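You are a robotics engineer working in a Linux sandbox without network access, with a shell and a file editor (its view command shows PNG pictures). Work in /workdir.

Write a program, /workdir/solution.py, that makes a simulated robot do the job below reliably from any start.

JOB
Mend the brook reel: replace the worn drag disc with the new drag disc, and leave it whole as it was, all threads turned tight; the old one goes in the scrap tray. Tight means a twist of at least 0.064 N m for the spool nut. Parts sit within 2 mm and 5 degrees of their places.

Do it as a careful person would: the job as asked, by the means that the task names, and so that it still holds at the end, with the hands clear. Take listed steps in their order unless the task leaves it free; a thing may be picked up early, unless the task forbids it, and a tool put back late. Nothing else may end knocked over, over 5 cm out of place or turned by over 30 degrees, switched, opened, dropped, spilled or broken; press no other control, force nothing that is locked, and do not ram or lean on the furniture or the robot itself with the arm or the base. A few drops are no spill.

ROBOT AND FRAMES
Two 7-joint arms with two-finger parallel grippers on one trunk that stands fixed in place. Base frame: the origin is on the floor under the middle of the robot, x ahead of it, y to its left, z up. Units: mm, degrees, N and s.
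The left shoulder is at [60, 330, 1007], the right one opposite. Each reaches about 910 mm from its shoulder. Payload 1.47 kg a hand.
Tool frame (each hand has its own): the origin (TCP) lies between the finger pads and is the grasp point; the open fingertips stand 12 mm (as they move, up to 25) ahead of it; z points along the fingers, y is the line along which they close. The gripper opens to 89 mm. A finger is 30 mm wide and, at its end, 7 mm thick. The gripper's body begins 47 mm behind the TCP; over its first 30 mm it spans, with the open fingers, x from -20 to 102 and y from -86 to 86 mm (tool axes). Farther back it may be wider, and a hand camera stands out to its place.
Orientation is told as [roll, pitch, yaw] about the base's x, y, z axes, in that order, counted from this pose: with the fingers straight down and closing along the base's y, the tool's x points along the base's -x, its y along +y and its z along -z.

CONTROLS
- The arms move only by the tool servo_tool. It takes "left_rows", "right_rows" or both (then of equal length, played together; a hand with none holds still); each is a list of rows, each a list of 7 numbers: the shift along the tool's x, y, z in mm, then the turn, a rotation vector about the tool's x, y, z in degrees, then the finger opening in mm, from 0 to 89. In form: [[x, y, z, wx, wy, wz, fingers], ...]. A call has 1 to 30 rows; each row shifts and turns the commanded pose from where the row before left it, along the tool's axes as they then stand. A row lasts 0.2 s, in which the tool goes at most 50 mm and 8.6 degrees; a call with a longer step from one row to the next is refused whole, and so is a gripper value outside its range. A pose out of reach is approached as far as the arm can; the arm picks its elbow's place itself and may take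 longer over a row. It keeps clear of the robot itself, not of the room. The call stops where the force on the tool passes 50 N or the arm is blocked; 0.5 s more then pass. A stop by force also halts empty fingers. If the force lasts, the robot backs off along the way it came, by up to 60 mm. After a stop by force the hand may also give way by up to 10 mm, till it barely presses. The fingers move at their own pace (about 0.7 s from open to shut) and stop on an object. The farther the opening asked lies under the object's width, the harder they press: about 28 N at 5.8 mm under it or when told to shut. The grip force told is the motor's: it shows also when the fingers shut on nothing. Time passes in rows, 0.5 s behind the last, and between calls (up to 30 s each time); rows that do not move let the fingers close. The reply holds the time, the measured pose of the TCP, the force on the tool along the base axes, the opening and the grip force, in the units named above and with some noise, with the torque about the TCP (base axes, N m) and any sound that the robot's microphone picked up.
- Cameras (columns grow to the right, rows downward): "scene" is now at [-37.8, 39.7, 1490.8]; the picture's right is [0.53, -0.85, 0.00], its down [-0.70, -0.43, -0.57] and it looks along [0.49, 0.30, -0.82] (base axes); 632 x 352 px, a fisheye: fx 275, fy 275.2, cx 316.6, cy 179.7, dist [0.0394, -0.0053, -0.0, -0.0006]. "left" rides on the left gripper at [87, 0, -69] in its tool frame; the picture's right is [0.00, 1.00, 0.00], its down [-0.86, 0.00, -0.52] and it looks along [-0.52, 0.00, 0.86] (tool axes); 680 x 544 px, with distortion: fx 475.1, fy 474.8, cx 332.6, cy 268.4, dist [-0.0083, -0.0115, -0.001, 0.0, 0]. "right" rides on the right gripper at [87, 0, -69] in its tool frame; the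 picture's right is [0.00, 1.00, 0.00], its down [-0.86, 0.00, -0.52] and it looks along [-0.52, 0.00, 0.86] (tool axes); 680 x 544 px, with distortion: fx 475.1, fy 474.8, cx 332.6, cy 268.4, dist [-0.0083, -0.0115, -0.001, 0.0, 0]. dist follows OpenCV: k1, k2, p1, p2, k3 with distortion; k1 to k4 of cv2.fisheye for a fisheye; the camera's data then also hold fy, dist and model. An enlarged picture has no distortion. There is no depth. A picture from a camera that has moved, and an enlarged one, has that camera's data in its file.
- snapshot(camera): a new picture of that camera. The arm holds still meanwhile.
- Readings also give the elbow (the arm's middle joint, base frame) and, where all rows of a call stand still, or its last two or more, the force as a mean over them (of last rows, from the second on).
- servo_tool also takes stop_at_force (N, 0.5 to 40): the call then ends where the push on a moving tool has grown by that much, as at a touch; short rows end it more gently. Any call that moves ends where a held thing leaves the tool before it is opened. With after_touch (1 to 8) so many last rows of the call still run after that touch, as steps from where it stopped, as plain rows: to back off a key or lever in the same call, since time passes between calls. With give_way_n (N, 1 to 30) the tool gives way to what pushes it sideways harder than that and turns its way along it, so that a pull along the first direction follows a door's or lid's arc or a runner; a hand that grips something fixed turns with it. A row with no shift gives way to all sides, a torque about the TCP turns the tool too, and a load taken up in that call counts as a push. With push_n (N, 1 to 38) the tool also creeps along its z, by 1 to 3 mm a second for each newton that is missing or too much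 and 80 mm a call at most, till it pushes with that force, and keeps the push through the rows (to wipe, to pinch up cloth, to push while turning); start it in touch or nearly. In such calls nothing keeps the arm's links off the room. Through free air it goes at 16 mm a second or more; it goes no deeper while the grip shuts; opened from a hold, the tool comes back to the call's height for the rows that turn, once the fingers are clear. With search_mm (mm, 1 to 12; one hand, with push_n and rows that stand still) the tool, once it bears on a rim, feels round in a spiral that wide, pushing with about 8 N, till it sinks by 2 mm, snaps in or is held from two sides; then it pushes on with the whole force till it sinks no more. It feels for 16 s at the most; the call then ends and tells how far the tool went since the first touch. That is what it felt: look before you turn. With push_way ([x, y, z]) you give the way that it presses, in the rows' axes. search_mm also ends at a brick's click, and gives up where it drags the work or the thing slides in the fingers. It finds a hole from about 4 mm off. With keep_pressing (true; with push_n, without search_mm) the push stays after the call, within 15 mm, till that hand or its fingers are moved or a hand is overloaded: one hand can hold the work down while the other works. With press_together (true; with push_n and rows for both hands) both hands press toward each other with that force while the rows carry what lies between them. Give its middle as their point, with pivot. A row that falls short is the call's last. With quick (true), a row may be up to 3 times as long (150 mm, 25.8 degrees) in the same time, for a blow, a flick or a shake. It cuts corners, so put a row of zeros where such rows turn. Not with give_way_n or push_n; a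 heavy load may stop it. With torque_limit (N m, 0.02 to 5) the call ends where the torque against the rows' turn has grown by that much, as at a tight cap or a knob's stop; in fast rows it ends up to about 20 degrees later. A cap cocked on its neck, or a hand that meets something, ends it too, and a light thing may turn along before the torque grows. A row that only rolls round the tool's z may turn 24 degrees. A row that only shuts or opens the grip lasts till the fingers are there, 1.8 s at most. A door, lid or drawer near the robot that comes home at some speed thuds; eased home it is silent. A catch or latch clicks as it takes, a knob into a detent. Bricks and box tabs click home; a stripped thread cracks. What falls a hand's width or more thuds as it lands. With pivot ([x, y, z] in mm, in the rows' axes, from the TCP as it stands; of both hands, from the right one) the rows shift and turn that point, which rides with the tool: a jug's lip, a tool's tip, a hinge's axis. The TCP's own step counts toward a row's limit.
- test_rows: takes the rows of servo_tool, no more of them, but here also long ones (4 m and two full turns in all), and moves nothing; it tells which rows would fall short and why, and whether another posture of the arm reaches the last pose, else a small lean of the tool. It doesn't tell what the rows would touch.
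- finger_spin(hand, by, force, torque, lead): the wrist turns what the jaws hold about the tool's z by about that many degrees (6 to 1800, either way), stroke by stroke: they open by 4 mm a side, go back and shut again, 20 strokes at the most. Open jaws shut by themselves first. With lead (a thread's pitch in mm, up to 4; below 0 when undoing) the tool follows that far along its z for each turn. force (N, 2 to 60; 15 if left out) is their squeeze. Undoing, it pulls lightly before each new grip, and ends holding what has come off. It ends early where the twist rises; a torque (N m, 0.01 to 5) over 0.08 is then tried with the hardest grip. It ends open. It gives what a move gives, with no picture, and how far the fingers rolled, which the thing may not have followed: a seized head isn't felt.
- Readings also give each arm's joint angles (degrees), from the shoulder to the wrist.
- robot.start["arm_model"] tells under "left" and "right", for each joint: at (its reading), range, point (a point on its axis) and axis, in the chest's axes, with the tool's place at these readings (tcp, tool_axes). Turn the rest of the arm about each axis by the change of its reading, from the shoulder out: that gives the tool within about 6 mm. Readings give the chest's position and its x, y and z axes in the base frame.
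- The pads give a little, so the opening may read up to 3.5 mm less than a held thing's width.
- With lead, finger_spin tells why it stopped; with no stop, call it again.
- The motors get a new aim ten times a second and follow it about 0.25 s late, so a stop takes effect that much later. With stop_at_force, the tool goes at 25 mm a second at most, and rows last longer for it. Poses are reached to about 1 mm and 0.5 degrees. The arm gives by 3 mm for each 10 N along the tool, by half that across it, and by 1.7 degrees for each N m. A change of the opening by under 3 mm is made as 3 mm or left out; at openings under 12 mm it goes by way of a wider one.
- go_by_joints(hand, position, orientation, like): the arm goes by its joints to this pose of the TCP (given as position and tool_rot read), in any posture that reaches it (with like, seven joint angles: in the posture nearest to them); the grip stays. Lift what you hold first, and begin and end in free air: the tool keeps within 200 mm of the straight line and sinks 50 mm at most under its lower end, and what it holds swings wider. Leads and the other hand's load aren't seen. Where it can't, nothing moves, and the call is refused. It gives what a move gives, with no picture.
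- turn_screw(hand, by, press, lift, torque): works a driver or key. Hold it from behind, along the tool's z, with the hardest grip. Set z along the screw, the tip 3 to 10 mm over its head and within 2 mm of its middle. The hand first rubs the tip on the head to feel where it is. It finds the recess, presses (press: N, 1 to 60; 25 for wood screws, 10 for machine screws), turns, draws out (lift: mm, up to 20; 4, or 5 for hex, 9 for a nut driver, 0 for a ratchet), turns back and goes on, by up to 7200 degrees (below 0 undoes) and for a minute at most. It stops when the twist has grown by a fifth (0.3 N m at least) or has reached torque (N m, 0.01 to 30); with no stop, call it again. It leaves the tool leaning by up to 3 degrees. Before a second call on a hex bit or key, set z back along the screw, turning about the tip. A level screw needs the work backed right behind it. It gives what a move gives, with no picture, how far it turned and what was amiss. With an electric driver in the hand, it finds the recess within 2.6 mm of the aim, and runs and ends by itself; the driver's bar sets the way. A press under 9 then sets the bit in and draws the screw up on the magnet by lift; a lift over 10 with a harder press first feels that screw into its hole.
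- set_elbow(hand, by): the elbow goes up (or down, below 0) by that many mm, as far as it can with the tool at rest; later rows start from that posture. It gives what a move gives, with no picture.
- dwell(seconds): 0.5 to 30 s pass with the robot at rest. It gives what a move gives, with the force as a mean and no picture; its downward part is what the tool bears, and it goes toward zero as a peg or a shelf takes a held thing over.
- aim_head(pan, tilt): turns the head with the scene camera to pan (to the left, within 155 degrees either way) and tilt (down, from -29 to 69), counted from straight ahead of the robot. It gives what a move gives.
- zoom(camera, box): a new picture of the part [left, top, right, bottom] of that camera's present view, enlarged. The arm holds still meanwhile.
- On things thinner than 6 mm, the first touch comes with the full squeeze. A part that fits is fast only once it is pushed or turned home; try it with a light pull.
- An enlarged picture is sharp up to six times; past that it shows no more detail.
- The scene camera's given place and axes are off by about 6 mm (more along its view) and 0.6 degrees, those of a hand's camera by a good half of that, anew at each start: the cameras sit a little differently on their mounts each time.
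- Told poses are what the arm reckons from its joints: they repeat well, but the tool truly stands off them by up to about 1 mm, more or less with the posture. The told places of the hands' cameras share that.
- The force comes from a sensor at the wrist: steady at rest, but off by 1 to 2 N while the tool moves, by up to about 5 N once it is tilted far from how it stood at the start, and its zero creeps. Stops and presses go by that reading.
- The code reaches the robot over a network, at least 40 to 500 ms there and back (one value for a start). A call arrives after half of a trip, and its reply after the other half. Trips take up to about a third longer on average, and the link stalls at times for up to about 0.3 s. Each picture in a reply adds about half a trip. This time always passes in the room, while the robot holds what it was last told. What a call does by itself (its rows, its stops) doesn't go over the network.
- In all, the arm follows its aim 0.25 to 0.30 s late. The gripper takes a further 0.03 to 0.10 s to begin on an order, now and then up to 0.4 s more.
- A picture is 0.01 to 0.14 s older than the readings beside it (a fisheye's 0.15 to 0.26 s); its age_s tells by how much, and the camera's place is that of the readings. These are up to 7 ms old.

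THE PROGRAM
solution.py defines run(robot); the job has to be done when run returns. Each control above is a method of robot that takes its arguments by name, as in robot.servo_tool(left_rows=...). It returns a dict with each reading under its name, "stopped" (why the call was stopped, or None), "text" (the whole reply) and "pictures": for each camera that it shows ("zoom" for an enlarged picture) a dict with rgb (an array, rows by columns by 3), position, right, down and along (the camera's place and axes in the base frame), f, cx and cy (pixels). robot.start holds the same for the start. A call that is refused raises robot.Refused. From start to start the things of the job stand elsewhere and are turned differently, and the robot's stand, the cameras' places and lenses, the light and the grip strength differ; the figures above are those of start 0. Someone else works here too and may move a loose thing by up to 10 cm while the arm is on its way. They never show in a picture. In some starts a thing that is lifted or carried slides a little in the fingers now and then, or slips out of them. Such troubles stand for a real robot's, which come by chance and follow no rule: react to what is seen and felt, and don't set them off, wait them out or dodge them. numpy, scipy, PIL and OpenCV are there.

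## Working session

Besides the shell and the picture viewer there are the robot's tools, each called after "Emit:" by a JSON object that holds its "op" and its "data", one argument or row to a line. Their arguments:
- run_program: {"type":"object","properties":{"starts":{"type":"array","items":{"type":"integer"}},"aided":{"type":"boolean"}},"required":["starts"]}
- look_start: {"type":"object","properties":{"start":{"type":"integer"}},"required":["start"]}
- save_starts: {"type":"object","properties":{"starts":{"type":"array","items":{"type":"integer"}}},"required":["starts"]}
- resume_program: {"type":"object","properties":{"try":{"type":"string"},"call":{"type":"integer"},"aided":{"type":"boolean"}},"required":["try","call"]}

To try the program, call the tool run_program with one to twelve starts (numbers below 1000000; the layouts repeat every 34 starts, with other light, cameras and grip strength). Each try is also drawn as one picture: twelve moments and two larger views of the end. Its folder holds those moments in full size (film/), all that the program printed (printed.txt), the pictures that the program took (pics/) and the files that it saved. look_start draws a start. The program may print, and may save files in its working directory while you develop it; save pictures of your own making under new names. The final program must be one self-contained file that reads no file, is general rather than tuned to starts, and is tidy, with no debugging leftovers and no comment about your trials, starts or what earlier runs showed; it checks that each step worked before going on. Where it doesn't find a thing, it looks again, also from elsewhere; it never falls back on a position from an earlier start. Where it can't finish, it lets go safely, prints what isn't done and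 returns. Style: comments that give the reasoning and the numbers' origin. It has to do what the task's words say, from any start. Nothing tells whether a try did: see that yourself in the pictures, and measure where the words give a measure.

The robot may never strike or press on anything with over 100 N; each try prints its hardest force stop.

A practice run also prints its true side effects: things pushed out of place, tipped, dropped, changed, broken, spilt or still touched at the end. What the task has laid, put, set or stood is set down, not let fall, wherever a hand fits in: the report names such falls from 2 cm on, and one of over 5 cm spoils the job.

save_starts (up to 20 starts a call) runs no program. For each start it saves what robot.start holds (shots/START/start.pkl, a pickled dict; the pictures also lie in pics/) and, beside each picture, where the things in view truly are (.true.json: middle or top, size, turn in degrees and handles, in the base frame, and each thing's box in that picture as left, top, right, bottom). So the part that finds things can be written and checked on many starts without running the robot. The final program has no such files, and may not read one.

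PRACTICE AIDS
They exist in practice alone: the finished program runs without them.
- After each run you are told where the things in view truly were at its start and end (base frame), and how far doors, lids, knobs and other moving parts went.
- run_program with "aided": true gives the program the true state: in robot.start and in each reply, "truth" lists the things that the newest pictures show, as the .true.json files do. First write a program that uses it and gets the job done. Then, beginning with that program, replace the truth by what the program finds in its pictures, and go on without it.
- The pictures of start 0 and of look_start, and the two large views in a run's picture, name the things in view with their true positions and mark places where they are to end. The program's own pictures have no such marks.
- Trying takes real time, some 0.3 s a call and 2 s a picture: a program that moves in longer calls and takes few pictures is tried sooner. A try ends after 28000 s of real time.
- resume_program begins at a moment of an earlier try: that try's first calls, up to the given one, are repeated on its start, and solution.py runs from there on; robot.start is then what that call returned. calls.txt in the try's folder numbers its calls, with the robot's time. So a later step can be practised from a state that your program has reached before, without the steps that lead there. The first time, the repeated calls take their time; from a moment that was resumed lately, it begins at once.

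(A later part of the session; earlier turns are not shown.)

```bash
cd /workdir; cat src/35_tumbled.py src/40_arm.py
```

```text
# ---- A part that has slipped may lie in any attitude. It is then found by its outline, as a drum.

# Scores of an outline: the frame's own edges reach some 0.4, a part that is half hidden has 0.45 or more.
FAINT, CLEAR = 0.44, 0.52


def drum_edges(part, middles, axes, eye):
    """Points on the edges of drums (hypothesis, point, xyz), the directions along the edges, and which show."""
    middles, axes = middles[:, None], axes[:, None]
    across = unit(np.cross(axes, middles - eye + 1e-6))
    toward = np.cross(axes, across)         # square to the axis, on the eye's side
    near_end = np.where(np.sum(axes * (eye - middles), -1) > 0, 0.0, part.height)
    edges = []
    for depth, radius, is_rim in part.circles:
        angles = np.radians(np.arange(5, 360, 10 if is_rim else 40))[:, None]
        points = middles + axes * (part.height / 2 - depth) + radius * (np.cos(angles) * across + np.sin(angles) * toward)
        shown = (near_end == depth) | ((angles.T < np.pi) & bool(is_rim))
        edges.append((points, np.cos(angles) * toward - np.sin(angles) * across, shown))
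    depths = np.arange(1, part.rim, part.width / 12)[:, None]
    for side in (-1, 1):
        points = middles + axes * (part.height / 2 - depths) + across * side * part.width / 2
        edges.append((points, np.broadcast_to(axes, points.shape), np.ones(points.shape[:2], bool)))
    return [np.concatenate(column, axis=1) for column in zip(*edges)]


def edge_map(rgb, blur):
    """Edges of any colour and sign as complex numbers: twice their direction, and a strength of up to 1."""
    down, across = np.nan_to_num(np.gradient(cv2.GaussianBlur(rgb, (0, 0), blur), axis=(0, 1)))
    doubled = np.sum((down - 1j * across) ** 2, axis=-1)
    return (doubled / (np.abs(doubled) + 60 / blur ** 2)).astype(np.complex64)


def doubled_direction(vectors):
    flat = vectors[..., 0] + 1j * vectors[..., 1]
    return flat ** 2 / (np.abs(flat) ** 2 + 1e-9)


def spot_drum(views, part, point, half, count):
    """The likeliest middles and axes of a part that lies within half of a point on the bench."""
    # One view tells heights only roughly. Several tell them to 2 mm, up to a part that leans on the spindle.
    heights = point[2] + (np.arange(4.0, 50.0, 2.0) if len(views) > 1 else np.array([0.5, 1.0]) * part.width)
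    spacing = max(part.width / 30, 0.8, views[0].grain(point))
    plans = [[view.plan(upright((*point[:2], z)), half + part.width / 2, spacing) for view in views] for z in heights]
    grid = plans[0][0][0]
    size = (fft.next_fast_len(len(grid)),) * 2
    spectra = fft.fft2([[edge_map(rgb, 1.0) for _, rgb in row] for row in plans], size)
    # 300 axes on a golden spiral lie some 12 degrees apart.
    axes = np.array([np.sqrt(1 - z * z) * heading(137.5 * k) + z * UP for k, z in enumerate(np.linspace(-1, 1, 300))])
    if len(views) == 1 and part is not NUT:
        axes = axes[np.abs(axes[:, 2]) > 0.8]       # in one view any straight edge passes for a disc seen edge on
    middle = np.array([*point[:2], np.mean(heights)])
    stencils = []
    for view in views:
        points, along, shown = drum_edges(part, np.tile(middle, (len(axes), 1)), axes, view.camera.t)
        points, ahead = view.meet(points, middle[2]), view.meet(points + 0.1 * along, middle[2])
        cells = np.rint((points - middle)[..., 1::-1] / spacing).astype(int) % size[0]
        stencils.append((cells, doubled_direction(ahead - points) * shown / shown.sum(1, keepdims=True)))
    best, choice = np.full((len(heights), *size), -np.inf), np.zeros((len(heights), *size), int)
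    for k in range(len(axes)):
        kernels = np.zeros((len(views), *size), np.complex64)
        for kernel, (cells, weights) in zip(kernels, stencils):
            np.add.at(kernel, tuple(cells[k].T), weights[k])
        score = fft.ifft2(np.sum(spectra * fft.fft2(kernels).conj(), axis=1)).real
        lowest = heights + axes[k, 2] * part.height / 2 - part.hang(facing(point, axes[k]).R)
        score[lowest < point[2] - 5] = -np.inf
        choice[score > best] = k
        best = np.maximum(best, score)
    margin = int(part.width / 2 / spacing)
    best = best[:, margin:len(grid) - margin, margin:len(grid) - margin]
    peaks = np.argwhere((best == maximum_filter(best, size=(3, 5, 5))) & (best > 0))
    peaks = peaks[np.argsort(-best[tuple(peaks.T)])[:count]] + (0, margin, margin)
    return [(np.array([*grid[row, column, :2], heights[level]]), axes[choice[level, row, column]])
            for level, row, column in peaks]


def fit_drum(views, part, point, half):
    """Poses of a part near a point on the bench, with scores of up to 1. Guesses are refined by random steps."""
    maps = [edge_map(view.rgb, max(0.35 / view.grain(point), 1.0)) for view in views]
    random = np.random.default_rng(0)

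    def scores(middles, axes):
        total = 0.0
        for view, edges in zip(views, maps):
            points, along, shown = drum_edges(part, middles, axes, view.camera.t)
            pixels, ahead = (project(view.picture, view.camera, at) for at in (points, points + along))
            found = cv2.remap(edges.view(np.float32).reshape(*edges.shape, 2), pixels, None, cv2.INTER_LINEAR)
            match = (found.view(np.complex64)[..., 0] * doubled_direction(ahead - pixels).conj()).real
            total += np.sum(match * shown, axis=1) / shown.sum(1)
        return total / len(views)

    results = []
    for middle, axis in spot_drum(views, part, point, half, 20):
        for spread in (1.2, 1.2, 1.0, 0.8, 0.6, 0.4, 0.3, 0.2):
            middles = middle + spread * random.normal(size=(120, 3))
            axes = unit(axis + 0.12 * spread * random.normal(size=(120, 3)))
            score = scores(middles, axes)
            top = np.argsort(-score)[:8]
            middle, axis = middles[top].mean(0), unit(axes[top].mean(0))
        results.append((float(score[top].mean()), face_end(views, part, middle, axis)))
    return results


def face_end(views, part, middle, axis):
    """The pose of a part from its drum. The end that is seen most squarely tells which is the face."""
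    ends = [facing(middle + way * part.height / 2, way) for way in (axis, -axis)]
    if part is SPOOL:
        return ends[0]      # its flanges differ in size
    view = max(views, key=lambda view: abs(unit(view.camera.t - middle) @ axis))
    near, far = ends if (view.camera.t - middle) @ axis > 0 else ends[::-1]
    return near if shows_face(view, part, near) else far


class Mishap(Exception):
    """A step did not work; it can be tried again after a fresh look."""


class Stuck(Exception):
    """The job cannot be finished."""


DOWN = np.diag([-1.0, 1.0, -1.0])   # tool axes at roll, pitch and yaw 0
STILL = (0.0,) * 6                  # a row that does not move
REACH = 712.0       # of an upright tool near bench height, from the shoulder: 649 + 76 at the wrist, less a margin
MOST_LEAN = 24.0    # leant farther, the gripper's camera side comes down to the things on the bench


def tool_turn(yaw, lean=0.0):
    """Tool axes with the fingers down, leant away from the camera's side by lean."""
    return turn(UP, yaw) @ turn((0, 1, 0), -lean) @ DOWN


def finger_length(opening):
    """How far the fingertips stand ahead of the TCP; measured by touching the bench at these openings."""
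    return float(np.interp(opening, [0, 16, 30, 45, 59, 70, 89], [24.4, 25.3, 24.9, 23.7, 21.4, 18.7, 12.3]))


class Arm:
    """One arm with its gripper and camera. Moves start from the measured pose, so errors do not add up."""

    def __init__(self, robot, side):
        self.robot, self.side = robot, side
        self.sign = 1 if side == "left" else -1
        self.reply = robot.start
        self.shoulder = np.array(robot.start["chest position"]) + (60, 330 * self.sign, 0)
        self.lens = robot.start["pictures"][side]
        self.told_mount = self.pose.inverse() @ camera_pose(self.lens)
        self.mount = Pose(np.eye(3), np.zeros(3))
        self.gains = np.ones(3)
        self.opening = 89.0
        self.load = None        # the part in the fingers
        self.grasp = None       # its pose in the tool frame
        self.parked = False

    def read(self, name):
        return self.reply[f"{self.side}_{name}"]

    @property
    def pose(self):
        axes = Rotation.from_euler("xyz", self.read("tool_rot"), degrees=True).as_matrix() @ DOWN
        return Pose(axes, np.array(self.read("position"), float))

    # ---- reach

    def outward(self, point):
        return float(np.degrees(np.arctan2(*(point - self.shoulder)[1::-1])))

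    def easy_yaw(self, point):
        """The least inward yaw at a point that keeps the last joint off its stop (it meets it at 12 degrees)."""
        return self.outward(point) + 14 * self.sign

    def inward(self, pose):
        """How far the tool is yawed inward from the easy yaw. The wrist allows up to about 330 degrees."""
        return (self.sign * (pose.yaw - self.easy_yaw(pose.t)) + 45) % 360 - 45

    def swung(self, point):
        """The tool's axes when the arm has swung round to a point with the wrist still. A load keeps its tilt."""
        return turn(UP, self.outward(point) - self.outward(self.pose.t)) @ self.pose.R

    def lean(self, point):
        """Outward lean needed to grip at a point. The 247 mm from wrist to TCP gain 4.2 mm a degree."""
        beyond = apart(point, self.shoulder) - REACH
        return 0.0 if beyond <= 0 else (beyond + 9) / 4.2

    def vantage(self, point, height, aside=0.0):
        """An upright pose over a point, or as near to that as the arm reaches, to look at it from."""
        span = min(apart(point, self.shoulder), REACH - 10 - 0.15 * max(height - 80, 0))
        outward = self.outward(point)
        place = self.shoulder + span * heading(outward) + aside * heading(outward + 90)
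        return Pose(tool_turn(self.easy_yaw(point)), np.array([*place[:2], point[2] + height]))

    # ---- motion

    def play(self, rows, **guard):
        """Run rows; those of six keep the present opening. Returns whether a guard stopped them."""
        rows = [[float(value) for value in (*row, self.opening)[:7]] for row in rows]
        self.parked = False
        for first in range(0, len(rows), 30):
            self.reply = self.robot.servo_tool(**{f"{self.side}_rows": rows[first:first + 30]}, **guard)
            stopped = self.reply["stopped"]
            # The pads read up to 3.5 mm under a part's width.
            if self.load and ("left the tool" in (stopped or "") or abs(self.read("width") - self.load.width) > 3.5):
                raise Mishap(f"the {self.load.name} is not in the fingers")
            if stopped and not guard:
                raise Mishap(f"the {self.side} arm was stopped: {stopped}")
            if stopped:
                return True
        return False

    def move(self, goal, step=40.0, rest=0, **guard):
        """Go straight to a pose, by at most step mm and 8 degrees a row, and stand still for rest rows."""
        swing = self.inward(goal) - self.inward(self.pose)
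        if abs(swing) > 150:        # the shorter way round might pass the wrist's stop
            self.move(Pose(turn(UP, self.sign * swing / 2) @ self.pose.R, (self.pose.t + goal.t) / 2), step)
        pose = self.pose
        shift, twist = pose.R.T @ (goal.t - pose.t), to_rotvec(pose.R.T @ goal.R)
        count = int(np.ceil(max(np.linalg.norm(shift) / step, np.linalg.norm(twist) / 8, 1)))
        rows = [[*(from_rotvec(twist * k / count).T @ shift / count), *(twist / count)] for k in range(count)]
        return self.play(rows + [STILL] * rest, **guard)

    def settle(self, goal, within):
        """Take up the joints' play, about 1 mm. Part steps do not overshoot when the play changes sides."""
        for _ in range(4):
            error = goal.t - self.pose.t
            if np.abs(error).max() <= within and np.abs(to_rotvec(self.pose.R.T @ goal.R)).max() < 0.8:
                return
            self.move(goal.shifted(-np.clip(0.35 * error, -0.4, 0.4)))
        if np.linalg.norm(goal.t - self.pose.t) > 3:
            raise Mishap(f"the {self.side} arm does not reach its aim")

    def rise(self, height, step=40.0):
        """Go straight up till the TCP is at least at that height."""
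        if self.pose.t[2] < height - 1:
            self.move(self.pose.shifted(UP * (height - self.pose.t[2])), step)

    def feel(self, goal, step=1.5, force=3.0):
        """Go slowly till a touch. 3 N is just above the sensor's error in motion; the servo's lag
        adds some 3 N for each mm of a row. Returns whether it touched."""
        way, before = goal.t - self.pose.t, np.array(self.read("contact_force"))
        stopped = self.move(goal, step, stop_at_force=force)
        # The guard counts from the start of each call, so it can miss a touch near a call's end.
        return stopped or (before - self.read("contact_force")) @ way > 2.5 * np.linalg.norm(way)

    def open(self, opening):
        self.load, self.opening = None, min(opening, 89.0)
        self.play([STILL])

    def grip(self, part, pose):
        """Close on a part that was seen at a pose. Asking for 10 mm less than its width gives the full force."""
        self.opening, self.load = part.width - 10, part
        self.grasp = self.pose.inverse() @ pose
        self.grasp.t[1] -= part.waist(self.grasp)[1]        # the jaws draw it to their middle
        self.play([STILL] * 2)

    def roll(self, degrees, step=22.5, **guard):
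        """Turn about the tool's z, clockwise as seen from above."""
        count = int(np.ceil(abs(degrees) / step))
        return self.play([(0, 0, 0, 0, 0, degrees / count)] * count, **guard)

    def regrip(self, degrees, shift):
        """Let go of the load, roll, shift a little and grip again. The shifting row lets the arm catch up."""
        wide = self.load.width + self.load.spare
        self.play([(*STILL, wide)] + [(0, 0, 0, 0, 0, degrees / 4, wide)] * 4 + [(*shift, 0, 0, 0, wide), STILL])

    def park(self):
        """Up and back to the arm's own side, out of the other one's way, elbow up."""
        if self.parked:
            return
        home = Pose(tool_turn(25 * self.sign), self.shoulder + (400, 0, -10))
        self.rise(home.t[2] - 120)
        try:
            # With the wrist's joint near -150 the tool has half a turn of inward yaw ahead of it.
            self.reply = self.robot.go_by_joints(hand=self.side, position=home.t.tolist(),
                                                 orientation=[0, 0, 25 * self.sign], like=[0, 0, 0, 100, 0, 80, -150])
        except self.robot.Refused:
            self.move(home)
        self.parked = True

    # ---- camera

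    def snapshot(self):
        return View(self.robot.snapshot(camera=self.side)["pictures"][self.side], self.mount, self.gains)

    def look(self, point, half):
        """An enlarged picture of what lies within half of a point."""
        camera = self.pose @ self.told_mount @ self.mount
        size = np.array(self.lens["rgb"].shape[1::-1])
        # Past six times, enlarging shows no more.
        share = np.clip(2 * half * self.lens["f"] / np.linalg.norm(point - camera.t) / size[1], 1 / 6, 1)
        corner = np.clip(project(self.lens, camera, point) - share * size / 2, 0, size * (1 - share))
        reply = self.robot.zoom(camera=self.side, box=[int(v) for v in (*corner, *(corner + share * size))])
        return View(reply["pictures"]["zoom"], self.mount, self.gains)

    def tool_in(self, view):
        """The tool's pose when a picture was taken; the camera's data have more digits than the readings."""
        return view.told @ self.told_mount.inverse()
```

```bash
cd /workdir; cat src/50_bench.py
```

```text
class Bench:
    """The two arms and what they have seen: finds the reel, the loose parts, the tray and free room."""

    def __init__(self, robot):
        self.arms = [Arm(robot, "left"), Arm(robot, "right")]
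        self.height = 730.0     # a usual bench, as a first guess; it is then felt on the nut
        self.felt = False
        self.worker = None      # the arm nearer to the reel; only it reaches the reel upright
        self.reel = None        # pose of the spool's face as found
        self.spindle = None     # the spindle's axis at bench height; the reel has 1 mm of play in its cradle
        self.foot = None        # direction from the spindle to the reel's foot
        self.tray = None
        self.places = {}        # where each part was seen last

    def level(self, point, over=0.0):
        """The point that lies so high over the bench, above or below the given one."""
        return np.array([point[0], point[1], self.height + over])

    def nearest_arm(self, point):
        return min(self.arms, key=lambda arm: apart(point, arm.shoulder))

    def relief(self, points, moved, margin):
        """Height of the highest thing, other than the moved part, that stands within margin of each point."""
        def placed(pose, posts):
            return np.column_stack([pose.apply(posts[:, :3] * (1, 1, 0))[:, :2], posts[:, 2], posts[:, 3] + self.height])

        posts = [placed(upright(self.spindle, self.foot), FRAME_POSTS), placed(self.tray, TRAY_POSTS)]
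        for part, pose in self.places.items():
            if part is not moved:
                posts.append([(*pose.t[:2], part.width / 2, pose.t[2])])
                if part is SPOOL:
                    posts.append([(*pose.apply(KNOB)[:2], 5, pose.t[2] + SPOOL.knob)])
        posts = np.concatenate(posts)
        near = np.linalg.norm(points[..., None, :2] - posts[:, :2], axis=-1) < posts[:, 2] + margin
        return np.where(near, posts[:, 3], self.height).max(-1)

    def travel(self, arm, goal, opening=89.0):
        """Take an empty hand to a pose, with the fingertips 10 mm over the highest thing, the nut."""
        for other in self.arms:
            if other is not arm:
                other.park()
        safe = self.height + NUT.seat + 35
        if apart(arm.pose.t, goal.t) > 3:
            arm.rise(safe)
        arm.opening = opening
        if goal.t[2] < safe:
            arm.move(goal.shifted(UP * (safe - goal.t[2])))
        arm.move(goal, rest=1)      # pictures are older than their poses, so the arm must be at rest

    def overview(self, arm, point):
        """A whole picture from 210 mm up. It shows some 200 mm to each side of the point and beyond it."""
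        back = 60 * heading(arm.outward(point))
        self.travel(arm, arm.vantage(self.level(point) - back, 210))
        return arm.snapshot()

    def sweep(self, near):
        """Overviews of a point and then of the bench round it, near ones first: (arm, view, middle)."""
        grid = [np.array([x, y, self.height]) for x in (620, 740) for y in (-320, -160, 0, 160, 320)]
        for point in [self.level(near)] + sorted(grid, key=lambda point: apart(point, near)):
            arm = self.nearest_arm(point)
            yield arm, self.overview(arm, point), point + (40, 0, 0)

    # ---- the reel

    def find_reel(self):
        for arm in self.arms:
            arm.park()
        # The sweep starts in the middle of what both arms reach.
        for arm, view, middle in self.sweep(np.array([660.0, 0.0, 0.0])):
            for other_height in (0, 25, -25):
                plane = upright(self.level(middle, SPOOL.seat + other_height))
                for guess in candidates(view, SPOOL, plane, 240, 2):
                    self.worker = self.nearest_arm(guess.t)
                    spool = self.study(self.worker, SPOOL, guess)
                    if spool is not None:
                        self.reel = upright(spool.t, spool.yaw)
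                        self.height = spool.t[2] - SPOOL.seat
                        return
        raise Stuck("the reel was not found")

    def sight_spool(self, arm, poses):
        """Views of the spool in the reel from these tool poses, with its pose as each shows it."""
        sightings = []
        for pose in poses:
            self.travel(arm, pose)
            view = arm.look(self.reel.t, 60)
            for guess in spot(view, SPOOL, upright(self.reel.t), 15, 1):
                spool, share = fit([view], SPOOL, upright(guess.t, self.reel.yaw), True, True)
                if share > 0.5:
                    sightings.append((view, spool))
        if len(sightings) < max(len(poses) - 1, 2):
            raise Mishap("the spool is not seen well enough to calibrate a camera")
        return sightings

    def feel_height(self):
        """Touch the nut's top with nearly shut fingers. That gives all heights in the tool's own terms."""
        arm = self.worker
        top = Pose(tool_turn(arm.easy_yaw(self.reel.t)), self.level(self.spindle, NUT.seat + finger_length(7)))
        self.travel(arm, top.shifted(UP * 14), opening=7)
        for _ in range(3):
            # The uncalibrated camera's heights are off by up to 8 mm. A second touch must bear out the first.
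            if not arm.feel(top.shifted(UP * -10), step=1.0):
                break
            first = arm.pose.t[2]
            arm.rise(first + 3)
            if arm.feel(top.shifted(UP * -10), step=0.6) and abs(arm.pose.t[2] - first) < 0.7:
                self.height += arm.pose.t[2] - top.t[2]
                self.felt = True
                arm.rise(first + 10)
                return
        raise Mishap("the nut was not felt on the reel")

    def calibrate_cameras(self):
        """The cameras sit up to 8 mm off their told places; the spindle needs 1 mm. The spool is the target."""
        arm = self.worker
        yaw = arm.easy_yaw(self.reel.t)
        inward = -30 * heading(yaw)
        poses = [Pose(tool_turn(yaw + roll * arm.sign), self.reel.t + shift + UP * height) for roll, shift, height in
                 ((0, inward, 75), (0, 0, 55), (0, 0, 95), (40, 0, 75), (80, 0, 95), (80, 0, 55))]
        sightings = self.sight_spool(arm, poses)
        self.spindle = self.level(calibrate(sightings, self.reel)[1].t)
        self.feel_height()
        arm.mount, self.reel, error = calibrate(sightings, upright(self.level(self.spindle, SPOOL.seat), self.reel.yaw))
        if error > 0.3:
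            raise Mishap("the views of the spool do not agree")
        self.spindle = self.level(self.reel.t)
        plate, views = self.spindle + UP * 5, [View(view.picture, arm.mount) for view, _ in sightings]
        self.foot, arm.gains = foot_direction(views, plate), white_balance(views, plate)
        for part in (NUT, SPOOL, WORN):
            self.places[part] = upright(self.level(self.spindle, part.seat), self.reel.yaw)

        helper = next(other for other in self.arms if other is not arm)
        poses = [helper.vantage(self.reel.t, height, aside) for height, aside in ((160, -25), (90, 25))]
        sightings = self.sight_spool(helper, poses)
        helper.mount, _, _ = calibrate(sightings, self.reel, known=True)
        helper.gains = white_balance([View(view.picture, helper.mount) for view, _ in sightings], plate)

    def sight_spindle(self):
        """Look where the bare spindle now stands."""
        arm, tip = self.worker, self.level(self.spindle, SPINDLE.seat)
        for height, aside in ((70, 0), (95, 25), (95, -25)):
            self.travel(arm, arm.vantage(tip, height, aside))
            view = arm.look(tip, 20)
            for guess in spot(view, SPINDLE, upright(tip), 4):
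                pose, share = fit([view], SPINDLE, guess)
                if share > 0.75 and apart(pose.t, self.reel.t) < 4:
                    self.spindle = self.level(pose.t)
                    return
        raise Mishap("the spindle is not seen in its place")

    # ---- loose things

    def study(self, arm, part, guess):
        """The pose of a part that lies level and face up near a guess, from two close views; None if it is not there."""
        views, poses = [], []
        for aside in (-30, 30):
            self.travel(arm, arm.vantage(guess.t, 85, aside))
            views.append(arm.look(guess.t, part.width / 2 + 22))
            poses += candidates(views[-1], part, upright(guess.t), 20)[:1]
            if len(poses) < len(views):
                return None
        middle = triangulate(views, poses)
        # Two views give the height to about 1.5 mm; a part that near to a known height lies on it.
        for known in (part.height, part.seat):
            if self.felt and abs(middle[2] - self.height - known) < 2.5:
                middle[2] = self.height + known
        # Each view is fitted by itself, as the joints' play shifts them against each other.
        fits = [fit([view], part, Pose(pose.R, view.meet(pose.t, middle[2]))) for view, pose in zip(views, poses)]
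        if min(share for _, share in fits) < 0.55 or apart(fits[0][0].t, fits[1][0].t) > 2.5:
            return None
        return Pose(fits[0][0].R, (fits[0][0].t + fits[1][0].t) / 2)

    def search(self, arm, part, point):
        """Score and pose of what looks most like the part, in any attitude, within 40 mm of a point."""
        views, point = [], self.level(point)
        over = arm.vantage(point + UP * 10, 85)
        for inward in (0, 70, 140):
            self.travel(arm, Pose(turn(UP, inward * arm.sign) @ over.R, over.t))
            views.append(arm.look(point + UP * 15, part.width / 2 + 45))

        def plausible(pose):
            middle = pose.apply((0, 0, -part.height / 2))
            red, _, blue = views[0].colour(facing(middle, unit(views[0].camera.t - middle)), part.width / 3) + 1
            # The discs look alike from the back, so one is never sought where the other lies.
            taken = any(np.linalg.norm(other.waist(place) - part.waist(pose)) < 8
                        for other, place in self.places.items() if other is not part)
            return not taken and (part in (NEW, WORN) or red > 1.35 * blue)

        return max(((score, pose) for score, pose in fit_drum(views, part, point, 40) if plausible(pose)),
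                   key=lambda found: found[0], default=(0.0, None))

    def sightings(self, part, choose_arm):
        """Look for a part, ever farther from where it was last. Yields scores of up to 1, with poses."""
        last, searched = self.places.get(part), []

        def in_reach(point):
            return choose_arm(point).lean(point) < 2 * MOST_LEAN

        def face_up(guess):
            pose = None
            if in_reach(guess.t) and -8 < guess.t[2] - self.height < 80:
                pose = self.study(choose_arm(guess.t), part, guess)
            return float(pose is not None and -3 < pose.t[2] - self.height - part.height < 50), pose

        if last is not None and last.tilt < 30:
            yield face_up(upright(last.t, last.yaw))
        for _, view, middle in self.sweep(self.spindle - (50, 0, 0) if last is None else last.t):
            for guess in candidates(view, part, upright(self.level(middle, part.height)), 240)[:2]:
                yield face_up(guess)
            if last is None:
                continue        # only a part that has been handled can have tumbled
            likely = [point for point, _ in spot_drum([view], part, self.level(middle), 200, 4)]
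            for point in [last.t] + likely[:2] + [self.spindle] + likely[2:]:
                if in_reach(point) and all(apart(point, other) > 30 for other in searched):
                    searched.append(point)
                    score, pose = self.search(choose_arm(point), part, point)
                    if pose is not None and pose.tilt < 6 and score > FAINT:
                        yield face_up(upright(pose.t))      # that measures a level part more finely
                    # Far from where it was lost, among other things on the bench, a likeness has to be better.
                    yield score - max(apart(point, last.t) - 100, 0) / 2000, pose

    def locate(self, part, choose_arm):
        """Where a part is now. A faint likeness counts only when no better one shows anywhere."""
        best = (0.0, None)
        for found in self.sightings(part, choose_arm):
            best = max(best, found, key=lambda sighting: sighting[0])
            if best[0] > CLEAR:
                break
        if best[0] < FAINT:
            raise Stuck(f"the {part.name} was not found")
        self.places[part] = best[1]
        return best[1]

    def locate_tray(self):
        for _, view, middle in self.sweep(self.spindle - (50, 0, 0) if self.tray is None else self.tray.t):
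            tray = find_tray(view, middle, 280)
            if tray is not None:
                self.tray = tray
                return tray
        raise Stuck("the scrap tray was not found")

    def free_place(self, part, source, carrier, taker):
        """A place for a part on the bare mat, near source, that both these arms reach upright."""
        focus = self.level(source)
        for arm in (carrier, taker) * 5:
            focus -= max(apart(focus, arm.shoulder) - REACH + 50, 0) * heading(arm.outward(focus))
        points, room = free_room(self.overview(carrier, focus), focus, 220)
        # Beside the part there should be room for the open fingers, and some more for their knuckles.
        score = 6 * np.minimum(room, part.width / 2 + 26) - np.linalg.norm(points - self.level(source), axis=-1)
        for arm in (carrier, taker):
            score[np.linalg.norm((points - arm.shoulder)[..., :2], axis=-1) > REACH - 12] = -np.inf
        score[room < part.width / 2 + 10] = -np.inf
        if np.isinf(score.max()):
            raise Mishap(f"there is no room on the mat for the {part.name}")
        return points[np.unravel_index(score.argmax(), score.shape)]
```

```bash
cd /workdir; cat src/60_job.py
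```

```text
LEVEL = 5.0         # degrees; a part that is tilted more has tumbled
# Leant so far with its camera up, the gripper's body and wrist are still some 20 mm over the bench.
TIPPING_LEAN = -66.0


class Mender(Bench):
    """The job. Every transfer is repeated until a look shows the part where it should be."""

    def __init__(self, robot):
        super().__init__(robot)
        self.undone = 0.0       # degrees by which the nut has been turned loose
        self.tight = False
        self.spare_place = None     # where the part in hand can be set down if need be
        self.turning_place = None   # where a tumbled part has been laid to be tipped over
        self.doubt = 0.0            # grows with each failure, so that the next grip is another one
        self.random = np.random.default_rng(0)

    # ---- where a part is

    def on_spindle(self, pose):
        return apart(pose.t, self.spindle) < 3.5 and pose.tilt < 15

    def seated(self, part, pose):
        # Heights from two views are good to about 1 mm.
        return self.on_spindle(pose) and abs(pose.t[2] - self.height - part.seat) < 2 and pose.tilt < LEVEL

    def spool_turn(self, pose):
        """Clockwise turn that brings the spool's knob back; the nut drags it on by the last degree."""
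        return wrap(pose.yaw - self.reel.yaw - 1)

    def spool_fitted(self, part, pose):
        return self.seated(part, pose) and abs(self.spool_turn(pose)) < 2.2

    def nut_fitted(self, part, pose):
        """Tight and right down, and it has not dragged the spool round by the 5 degrees that the job allows."""
        if not (self.tight and self.seated(part, pose)):
            return False
        self.places[SPOOL] = self.study(self.worker, SPOOL, self.reel) or self.reel
        return abs(wrap(self.places[SPOOL].yaw - self.reel.yaw)) < 4

    def clear_of_reel(self, part, pose):
        """Off the cradle plate, which is 100 by 92 mm with its middle 8 mm toward the foot."""
        offset = upright(self.spindle, self.foot).inverse().apply(pose.t)[:2] - (8, 0)
        return np.max(np.abs(offset) - (50, 46)) > part.width / 2

    def in_tray(self, part, pose):
        if apart(pose.t, self.tray.t) > 150:
            return False
        offset = self.locate_tray().inverse().apply(pose.t)
        return np.all(np.abs(offset[:2]) < np.array(TRAY_SIZE) / 2 - 12) and offset[2] < part.height + 4

    # ---- handling

    def reel_yaw(self):
        """The tool's yaw that puts the fingers between the frame's pillars, within the wrist's inward range."""
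        sign = self.worker.sign
        return sign * ((sign * self.foot + 20) % 180 - 20)

    def plan_grip(self, arm, part, pose, doubt=0.0):
        """The tool's pose to take a loose part across its rim, as deep as its neighbours and the ground allow."""
        waist, axis, lean = part.waist(pose), pose.R[:, 2], arm.lean(pose.t)
        easy, length = arm.easy_yaw(pose.t), finger_length(part.width)
        if lean > MOST_LEAN:
            raise Stuck(f"the {part.name} lies out of reach")
        tips = np.array([(x, side * (part.width / 2 + out), length) for x in range(-15, 16, 5)
                         for side in (-1, 1) for out in (0, part.spare / 2 + 2, part.spare / 2 + 7)])
        deepest = max(part.depth - part.rim / 2, 5 * np.hypot(*axis[:2]))
        # Held with this yaw, the spool goes back into the reel with its knob where it was.
        wished = wrap(arm.sign * (self.reel_yaw() + self.spool_turn(pose) - easy))
        wished = wished if part is SPOOL and -8 < wished < 170 and not lean else 0
        plans = []
        for inward, shift in product([wished, *range(5, 180, 5)], (0, -5, 5, -9, 9)):
            axes = tool_turn(easy, lean) @ turn(UP, -arm.sign * inward)
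            tool = Pose(axes, waist - axes @ (shift, 0, length))
            points = tool.apply(tips)
            # The tips keep 1.3 mm over things beside them, a little more than the arm's error.
            depth, roomy = (min(deepest, np.min(points[:, 2] - self.relief(points, part, margin)) - 1.3)
                            for margin in (1.5, 10))
            askew = abs(axes[:, 1] @ axis)      # past 0.35 the jaws would twist the part or miss its width
            cost = (3 * (deepest - depth) + 0.2 * (deepest - roomy) + 0.1 * abs(shift) + 0.01 * abs(inward - wished)
                    + 10 * askew + 100 * max(askew - 0.35, 0))
            plans.append((cost + doubt * self.random.random(), tool.shifted(UP * -depth)))
        return min(plans, key=lambda plan: plan[0])[1]

    def grip_pose(self, part, pose, yaw, depth=None):
        """The tool's pose to grip a part on the spindle."""
        return Pose(tool_turn(yaw), pose.t + UP * (finger_length(part.width) - (depth or part.depth)))

    def reach_round(self, arm, part, tool, tumbled=False):
        """Bring the open fingers down round a part."""
        above = tool.shifted(UP * (part.depth + 6 + tumbled * part.width / 2))
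        self.travel(arm, above, part.width + part.spare)
        arm.settle(above, within=1.0)
        if arm.feel(tool, step=2.5) and arm.pose.t[2] > tool.t[2] + 1.5:
            raise Mishap(f"the fingers met something over the {part.name}")
        arm.settle(tool, within=0.8)

    def pick(self, arm, part, pose, doubt=0.0):
        """Take hold of a part and note how it sits in the fingers."""
        if not self.on_spindle(pose):
            tool = self.plan_grip(arm, part, pose, doubt)
        elif part is NUT:
            return self.unscrew()
        else:
            pose = pose if part is SPOOL else upright((*self.spindle[:2], pose.t[2]))
            tool = self.grip_pose(part, pose, self.reel_yaw())
        self.reach_round(arm, part, tool, pose.tilt > LEVEL)
        arm.grip(part, pose)
        if part is not WORN and pose.tilt < LEVEL:
            view = arm.look(pose.t, part.width / 2 + 8)
            expected = arm.tool_in(view) @ arm.grasp
            seen, share = fit([view], part, expected, free_height=True)
            if share > 0.5 and abs(seen.t[2] - expected.t[2]) < 3:
                arm.grasp = arm.tool_in(view).inverse() @ seen

    def carry(self, arm, point, axes):
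        """Carry the load's face to above a point, no higher than what stands in the way, so that a slip does
        little harm. Returns the tool's pose that would bring the face to the point itself."""
        part, start = arm.load, arm.pose @ arm.grasp
        goal = Pose(axes, point - axes @ arm.grasp.t)
        # The fingers' corners stand 13 mm out from the part. The tray is always cleared, as it may have been moved.
        tops = self.relief(np.linspace(start.t, point, 40), part, part.width / 2 + 15)
        face = max(self.height + TRAY_HEIGHT, *tops) + 4 + max(part.hang(start.R), part.hang(axes @ arm.grasp.R))
        arm.rise(arm.pose.t[2] + face - start.t[2], step=12)
        self.places[part] = goal @ arm.grasp
        arm.move(goal.shifted(UP * (face - point[2])), step=25)
        return goal

    def release(self, arm, part):
        arm.open(part.width + part.spare)
        arm.rise(arm.pose.t[2] + part.depth + 12, step=10)

    def put_down(self, arm, point, axes):
        """Set the load down on the bench or in the tray; point is the ground under it."""
        part = arm.load
        goal = self.carry(arm, point + UP * part.hang(axes @ arm.grasp.R), axes)
        # Anything unforeseen is lower than the tray, and is felt on the way down.
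        touched = arm.feel(goal.shifted(UP * 6), step=4) or arm.feel(goal.shifted(UP * -7))
        if touched and arm.pose.t[2] > goal.t[2] + 9:
            raise Mishap(f"the {part.name} met something on its way down")
        self.places[part] = goal @ arm.grasp
        self.release(arm, part)

    def check_grasp(self, arm):
        """Look whether the load has slid in the fingers, and follow it if it has."""
        part = arm.load
        view = arm.look((arm.pose @ arm.grasp).t, part.width / 2 + 8)
        expected = arm.tool_in(view) @ arm.grasp
        seen, share = fit([view], part, expected)
        if share > 0.55 and np.linalg.norm(seen.t - expected.t) < 0.4:
            return
        trials = [fit([view], part, expected.shifted(UP * -drop), True, True) for drop in (0, 2, 4, 6)]
        seen, share = max(trials, key=lambda trial: trial[1])
        if share < 0.55 or seen.tilt > 6:
            raise Mishap(f"the {part.name} sits askew in the fingers")
        arm.grasp = arm.tool_in(view).inverse() @ seen

    def thread_on(self, arm, rest, axes):
        """Lower the load over the spindle till its face is at rest (a height over the bench)."""
        part = arm.load
        self.carry(arm, self.level(self.spindle, rest), axes)
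        self.check_grasp(arm)
        if part is NUT and abs(arm.grasp.t[0]) > 2:     # turning it would swing the reel round the tool's axis
            raise Mishap("the nut sits off the middle of the fingers")
        goal = Pose(axes, self.level(self.spindle, rest) - axes @ arm.grasp.t)
        tip = goal.shifted(UP * (SPINDLE.seat + part.height - rest))      # the load's foot level with the tip
        # The aim is put right on the way down, so that the joints' play stays on one side.
        arm.move(tip.shifted(UP * 2.5))
        if apart(arm.pose.t, tip.t) > 0.5:
            arm.move(Pose(arm.pose.R, tip.t + UP * 1.2))
        # The spindle's cone and shoulder take up about 1 mm; if the part lands on one, places round it are tried.
        drift = np.zeros(3)
        for shift in [np.zeros(3)] * 2 + [radius * heading(angle) for radius in (1, 2) for angle in (0, 180, 90, 270)]:
            aim = Pose(arm.pose.R, goal.t + shift - drift)
            if drift.any():
                arm.move(Pose(aim.R, np.array([*aim.t[:2], arm.pose.t[2] + 2.5])))
            # Sliding down it rubs with up to 3 N, since the cradle lets the reel follow only so far.
            arm.feel(aim.shifted(UP * -3.5), step=0.8 if part is NUT else 1.2, force=4.5)
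            if goal.t[2] + 1.5 <= arm.pose.t[2] < tip.t[2] - 6:
                # Past the shoulder it can only be rubbing, so it is pushed on from where it is.
                arm.feel(arm.pose.shifted(UP * (goal.t[2] - 3.5 - arm.pose.t[2])), step=1.2, force=6.0)
            if arm.pose.t[2] < goal.t[2] + 1.5:
                return
            drift = (arm.pose.t - aim.t) * (1, 1, 0)
        if part is not NUT or self.nut_is_free():
            raise Mishap(f"the {part.name} does not go onto the spindle")

    def let_go(self, arm):
        """After a mishap: set down whatever the fingers may still hold, open them and draw back."""
        part, arm.load = arm.load, None
        if part is not None:
            def held():
                return arm.read("width") > arm.opening + 3

            face = arm.pose @ arm.grasp
            # What is threaded on the spindle stays there: lifting it might drag the reel out of its cradle.
            threaded = self.on_spindle(face) and face.t[2] - part.height < self.height + SPINDLE.seat - 1.5
            if held() and not threaded and not self.clear_of_reel(part, face):
                arm.feel(arm.pose.shifted(UP * (self.height + SPINDLE.seat + 8 + part.height - face.t[2])), step=5)
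                arm.feel(arm.pose.shifted((self.spare_place - face.t) * (1, 1, 0)), step=5)
            if held() and not threaded:
                arm.feel(Pose(arm.pose.R, self.level(arm.pose.t, 12)), step=2.5)
            self.places[part] = upright(self.level(arm.pose.t, part.seat if threaded else part.height))
            arm.open(part.width + part.spare)
        if not arm.parked:
            arm.rise(self.height + NUT.seat + 35, step=10)

    # ---- the nut

    def stroke_start(self, clockwise):
        """Open fingers round the nut's top, 1.7 mm over the knob, at the start of a quarter turn.

        The strokes go round the place where the reel was found, in the middle of its play in the cradle.
        """
        arm = self.worker
        yaw = self.reel_yaw() + (90 * arm.sign if clockwise == (arm.sign > 0) else 0)
        return self.grip_pose(NUT, upright(self.level(self.reel.t, NUT.seat)), yaw, depth=4.3)

    def take_nut(self, start):
        """Grip the nut on the spindle; it stands 0.7 mm higher for each turn that it is undone."""
        arm = self.worker
        self.reach_round(arm, NUT, start)
        rise = 0.7 * np.clip(self.undone / 360, 0, THREAD_TURNS)
        arm.grip(NUT, upright(self.level(start.t, NUT.seat + rise)))

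    def nut_is_free(self):
        """Lift the held nut by 6 mm. While the thread holds, the reel follows, still between its cradle's lugs."""
        arm, gripped = self.worker, self.worker.pose
        arm.move(gripped.shifted(UP * 6), step=2, rest=1)
        seen = candidates(arm.look(self.reel.t, 40), SPOOL, upright(self.reel.t + UP * 2), 5, 1)
        if seen and seen[0].t[2] - self.reel.t[2] < 0.3 * (arm.pose.t[2] - gripped.t[2]):
            return True
        arm.feel(gripped, step=2)
        return False

    def slacken(self):
        self.tight = False
        self.take_nut(self.stroke_start(clockwise=False))
        self.worker.roll(-90)
        self.undone = 90.0
        self.release(self.worker, NUT)

    def unscrew(self):
        """Turn the nut off by quarter turns; ends holding it free."""
        arm, start = self.worker, self.stroke_start(clockwise=False)
        self.tight = False
        self.take_nut(start)
        while self.undone < 360 * (THREAD_TURNS + 3):
            arm.roll(-90)
            self.undone += 90
            if self.undone >= 360 * (THREAD_TURNS + 0.5):       # half a turn to spare
                grasp = arm.pose.inverse() @ upright(self.level(arm.pose.t, NUT.seat + 0.7 * THREAD_TURNS))
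                if self.nut_is_free():
                    arm.grasp = grasp
                    return
            self.next_stroke(start)
        self.undone = 360 * THREAD_TURNS
        raise Mishap("the nut does not come off")

    def next_stroke(self, start):
        """Take a new grip at start. The place is put right by halves, as single readings scatter by 0.5 mm."""
        pose = self.worker.pose
        error = start.t - pose.t
        self.worker.regrip(wrap(pose.yaw - start.yaw), start.R.T @ np.where(np.abs(error) > 0.5, error / 2, 0))

    def screw_down(self):
        """Turn the held nut, which stands on the spindle, down to the spool and tight."""
        arm, start = self.worker, self.stroke_start(clockwise=True)
        while self.undone > -360 * 2:
            # The running torque is under 0.02 N m and the readings scatter by as much again. In the last
            # turn the guard is keener and the rows are short, so that the stop comes in time.
            step, limit = (22.5, 0.07) if self.undone > 270 else (10, 0.04)
            if arm.roll(90, step, torque_limit=limit):
                self.next_stroke(start)
                self.tight = self.tighten()
                if self.tight:
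                    return self.release(arm, NUT)
            self.undone -= 90
            self.next_stroke(start)
        self.undone = 360 * THREAD_TURNS
        raise Mishap("the nut does not take the thread")

    def tighten(self):
        """Turn on in small steps from a fresh grip, and tell whether the twist has passed what is asked.

        It climbs over some 20 degrees of the nut, and the hand gives as much again. Twice the twist asked
        for covers the sensor's error of 0.01 N m; a weaker grip slips before that, which does no harm.
        """
        arm, twists = self.worker, []
        zero = arm.read("torque")[2]
        while len(twists) < 9 and max(twists, default=0) < 2 * TIGHT:
            arm.roll(6)
            twists.append(arm.read("torque")[2] - zero)
        return max(twists) > TIGHT + 0.025

    # ---- transfers

    def to_mat(self, part, pose, carrier, taker):
        self.spare_place = self.free_place(part, pose.t, carrier, taker)
        self.pick(carrier, part, pose, self.doubt)
        self.put_down(carrier, self.spare_place, carrier.swung(self.spare_place))

    def to_side(self, part, pose, arm):
        self.to_mat(part, pose, arm, self.worker)

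    def to_tray(self, part, pose, arm):
        self.locate_tray()
        taker = self.tray_arm()
        if arm is not taker:
            return self.to_mat(part, pose, arm, taker)
        self.spare_place = self.tray.t
        self.pick(arm, part, pose, self.doubt)
        self.put_down(arm, self.tray.t, tool_turn(arm.easy_yaw(self.tray.t), min(arm.lean(self.tray.t), MOST_LEAN)))

    def lies_ready(self, part, pose):
        """Whether the worker can take a part squarely and to the full depth, as fitting it needs."""
        if self.worker.lean(pose.t) or not self.clear_of_reel(part, pose):
            return False
        return np.linalg.norm(self.plan_grip(self.worker, part, pose).t - self.grip_pose(part, pose, 0).t) < 2

    def to_spindle(self, part, pose, arm):
        if not self.on_spindle(pose) and not self.lies_ready(part, pose):
            return self.to_mat(part, pose, arm, self.worker)
        if part is NUT and self.on_spindle(pose):
            if self.tight:      # and yet not fitted, so the spool is out of its place
                self.slacken()
                self.turn_spool(self.places[SPOOL])
            self.take_nut(self.stroke_start(clockwise=True))
            return self.screw_down()
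        if part is SPOOL and self.seated(part, pose):
            return self.turn_spool(pose)
        if not self.on_spindle(pose):
            self.spare_place = self.level(pose.t)
            self.sight_spindle()
        self.pick(arm, part, pose)
        if part is NUT:
            self.thread_on(arm, NUT.seat + 0.7 * THREAD_TURNS, self.stroke_start(clockwise=True).R)
            arm.move(arm.pose.shifted(UP * -0.5))       # about 2 N, for the thread to catch
            self.undone = 360 * THREAD_TURNS
            self.screw_down()
        else:
            self.thread_on(arm, part.seat, tool_turn(self.reel_yaw()))
            self.release(arm, part)

    def turn_spool(self, pose):
        """Turn the seated spool toward its old place. Gripped 4.5 mm deep, the fingers pass over the pillars."""
        arm, by = self.worker, np.clip(self.spool_turn(pose), -90, 90)
        yaw = self.reel_yaw() + max(by * arm.sign, 0) * arm.sign
        self.reach_round(arm, SPOOL, self.grip_pose(SPOOL, pose, yaw, depth=4.5))
        arm.grip(SPOOL, pose)
        arm.roll(by, step=10, torque_limit=0.15)
        self.places[SPOOL] = upright(pose.t, pose.yaw - by)
        self.release(arm, SPOOL)

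    def set_right(self, part, pose, arm):
        """One move toward having a tumbled part face up on the mat."""
        if pose.tilt < np.degrees(np.arctan2(part.width, part.height)) - 15:
            return self.to_mat(part, pose, arm, self.worker)        # let go, it drops onto its back
        ready = self.turning_place is not None and apart(pose.t, self.turning_place) < 40
        # It is tipped with the fingers pointing away from the robot, so its face must point toward the robot.
        if pose.tilt > 171:
            pose = facing(pose.t, 0.01 * heading(arm.easy_yaw(pose.t) + 180) - UP)
        if ready and abs(arm.inward(pose) - 180) < 35:
            self.turning_place = None       # if it fails here, another place is tried
            self.tip_over(part, pose, arm)
            self.turning_place = pose.t
            return
        # At the mat's near edge the wrist is over nothing. It must not pass over the spool or the tray.
        edge = [self.spindle + (-150, arm.sign * aside, 0) for aside in (60, 0, 120, -60, 180)]
        lanes = [np.linspace(point + (20, 0, 0), point - (100, 0, 0), 7) for point in edge]
        source = edge[np.argmin([self.relief(lane, part, 70).max() + self.doubt * self.random.random()
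                                 for lane in lanes])]
        self.spare_place = self.turning_place = place = self.free_place(part, source, arm, self.worker)
        self.pick(arm, part, pose, self.doubt)
        self.put_down(arm, place, turn(UP, arm.easy_yaw(place) + 180 - pose.yaw) @ arm.pose.R)

    def tip_over(self, part, pose, arm):
        """Grip a part with the tool leant far over, bring the tool upright and a little past, and set it down.

        That turns it by 70 to 85 degrees: from its side onto its back, or from its face onto its side.
        """
        waist, length, slant = part.waist(pose), finger_length(part.width), np.radians(-TIPPING_LEAN)
        # The waist comes 5 mm inside the fingertips, as near their middle as keeps their low corner off the mat.
        shift = np.clip((waist[2] - self.height - 1.3 - 5 * np.cos(slant)) / np.sin(slant) - 15, -14.5, 0)
        contact, axes = np.array([shift, 0, length - 5]), tool_turn(pose.yaw, TIPPING_LEAN)
        self.spare_place = self.level(waist)
        arm.park()      # from that posture the shoulder and the forearm have room to turn
        self.reach_round(arm, part, Pose(axes, waist - axes @ contact), tumbled=True)
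        arm.grip(part, pose)

        def gap(lean):
            """How far the fingers' low corner is over the mat when the part touches it."""
            axes = tool_turn(pose.yaw, lean)
            return (axes @ ((15, 0, length) - arm.grasp.t))[2] + part.hang(axes @ arm.grasp.R)

        lean = max((lean for lean in range(0, 21) if gap(lean) > 0.8), default=0)
        self.put_down(arm, self.level(waist), tool_turn(pose.yaw, lean))

    def tray_arm(self):
        """Up to 12 degrees of lean a disc is still set down gently; farther off, the other hand takes over."""
        return self.worker if self.worker.lean(self.tray.t) < 12 else self.nearest_arm(self.tray.t)

    def bring(self, part, transfer, done):
        """Look, and transfer the part, until it is seen to be done."""
        def choose_arm(point):
            if apart(point, self.spindle) < 30:
                return self.worker
            wished = self.tray_arm() if part is WORN else self.worker
            return self.nearest_arm(point) if wished.lean(point) else wished

        self.doubt = 0.0
        for _ in range(14):
            try:
                self.draw_back()
                pose = self.locate(part, choose_arm)
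                if pose.tilt > LEVEL and part is not WORN and not self.on_spindle(pose):
                    self.set_right(part, pose, choose_arm(pose.t))
                elif done(part, pose):
                    return
                else:
                    transfer(part, pose, choose_arm(pose.t))
            except Mishap as mishap:
                print(f"Trying again: {mishap}.")
                self.doubt += 2.0
        raise Stuck(f"the {part.name} could not be brought to its place")

    def draw_back(self):
        for arm in self.arms:
            self.let_go(arm)

    # ---- the steps

    def prepare(self):
        """Find all that the job needs before the reel is opened."""
        for _ in range(3):
            try:
                self.draw_back()
                self.find_reel()
                self.calibrate_cameras()
                self.locate_tray()
                return
            except Mishap as mishap:
                print(f"Trying again: {mishap}.")
        raise Stuck("the reel could not be measured")

    def steps(self):
        yield "find the reel and the scrap tray", self.prepare
        yield "have the new drag disc at hand", lambda: self.bring(NEW, self.to_side, self.lies_ready)
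        yield "take off the spool nut", lambda: self.bring(NUT, self.to_side, self.clear_of_reel)
        yield "take off the spool", lambda: self.bring(SPOOL, self.to_side, self.clear_of_reel)
        yield "put the worn drag disc in the scrap tray", lambda: self.bring(WORN, self.to_tray, self.in_tray)
        yield "fit the new drag disc", lambda: self.bring(NEW, self.to_spindle, self.seated)
        yield "fit the spool", lambda: self.bring(SPOOL, self.to_spindle, self.spool_fitted)
        yield "turn the spool nut on tight", lambda: self.bring(NUT, self.to_spindle, self.nut_fitted)


def run(robot):
    mender = Mender(robot)
    steps = list(mender.steps())
    try:
        while steps:
            steps[0][1]()
            steps.pop(0)
        print("The reel is mended.")
    except (Stuck, Mishap, robot.Refused) as reason:
        print(f"Stopped: {reason}. Not done: {'; '.join(name for name, _ in steps)}.")
    for arm in mender.arms:
        try:
            mender.let_go(arm)
            arm.park()
        except (Mishap, robot.Refused) as reason:
            print(f"The {arm.side} hand is not drawn back: {reason}.")
```

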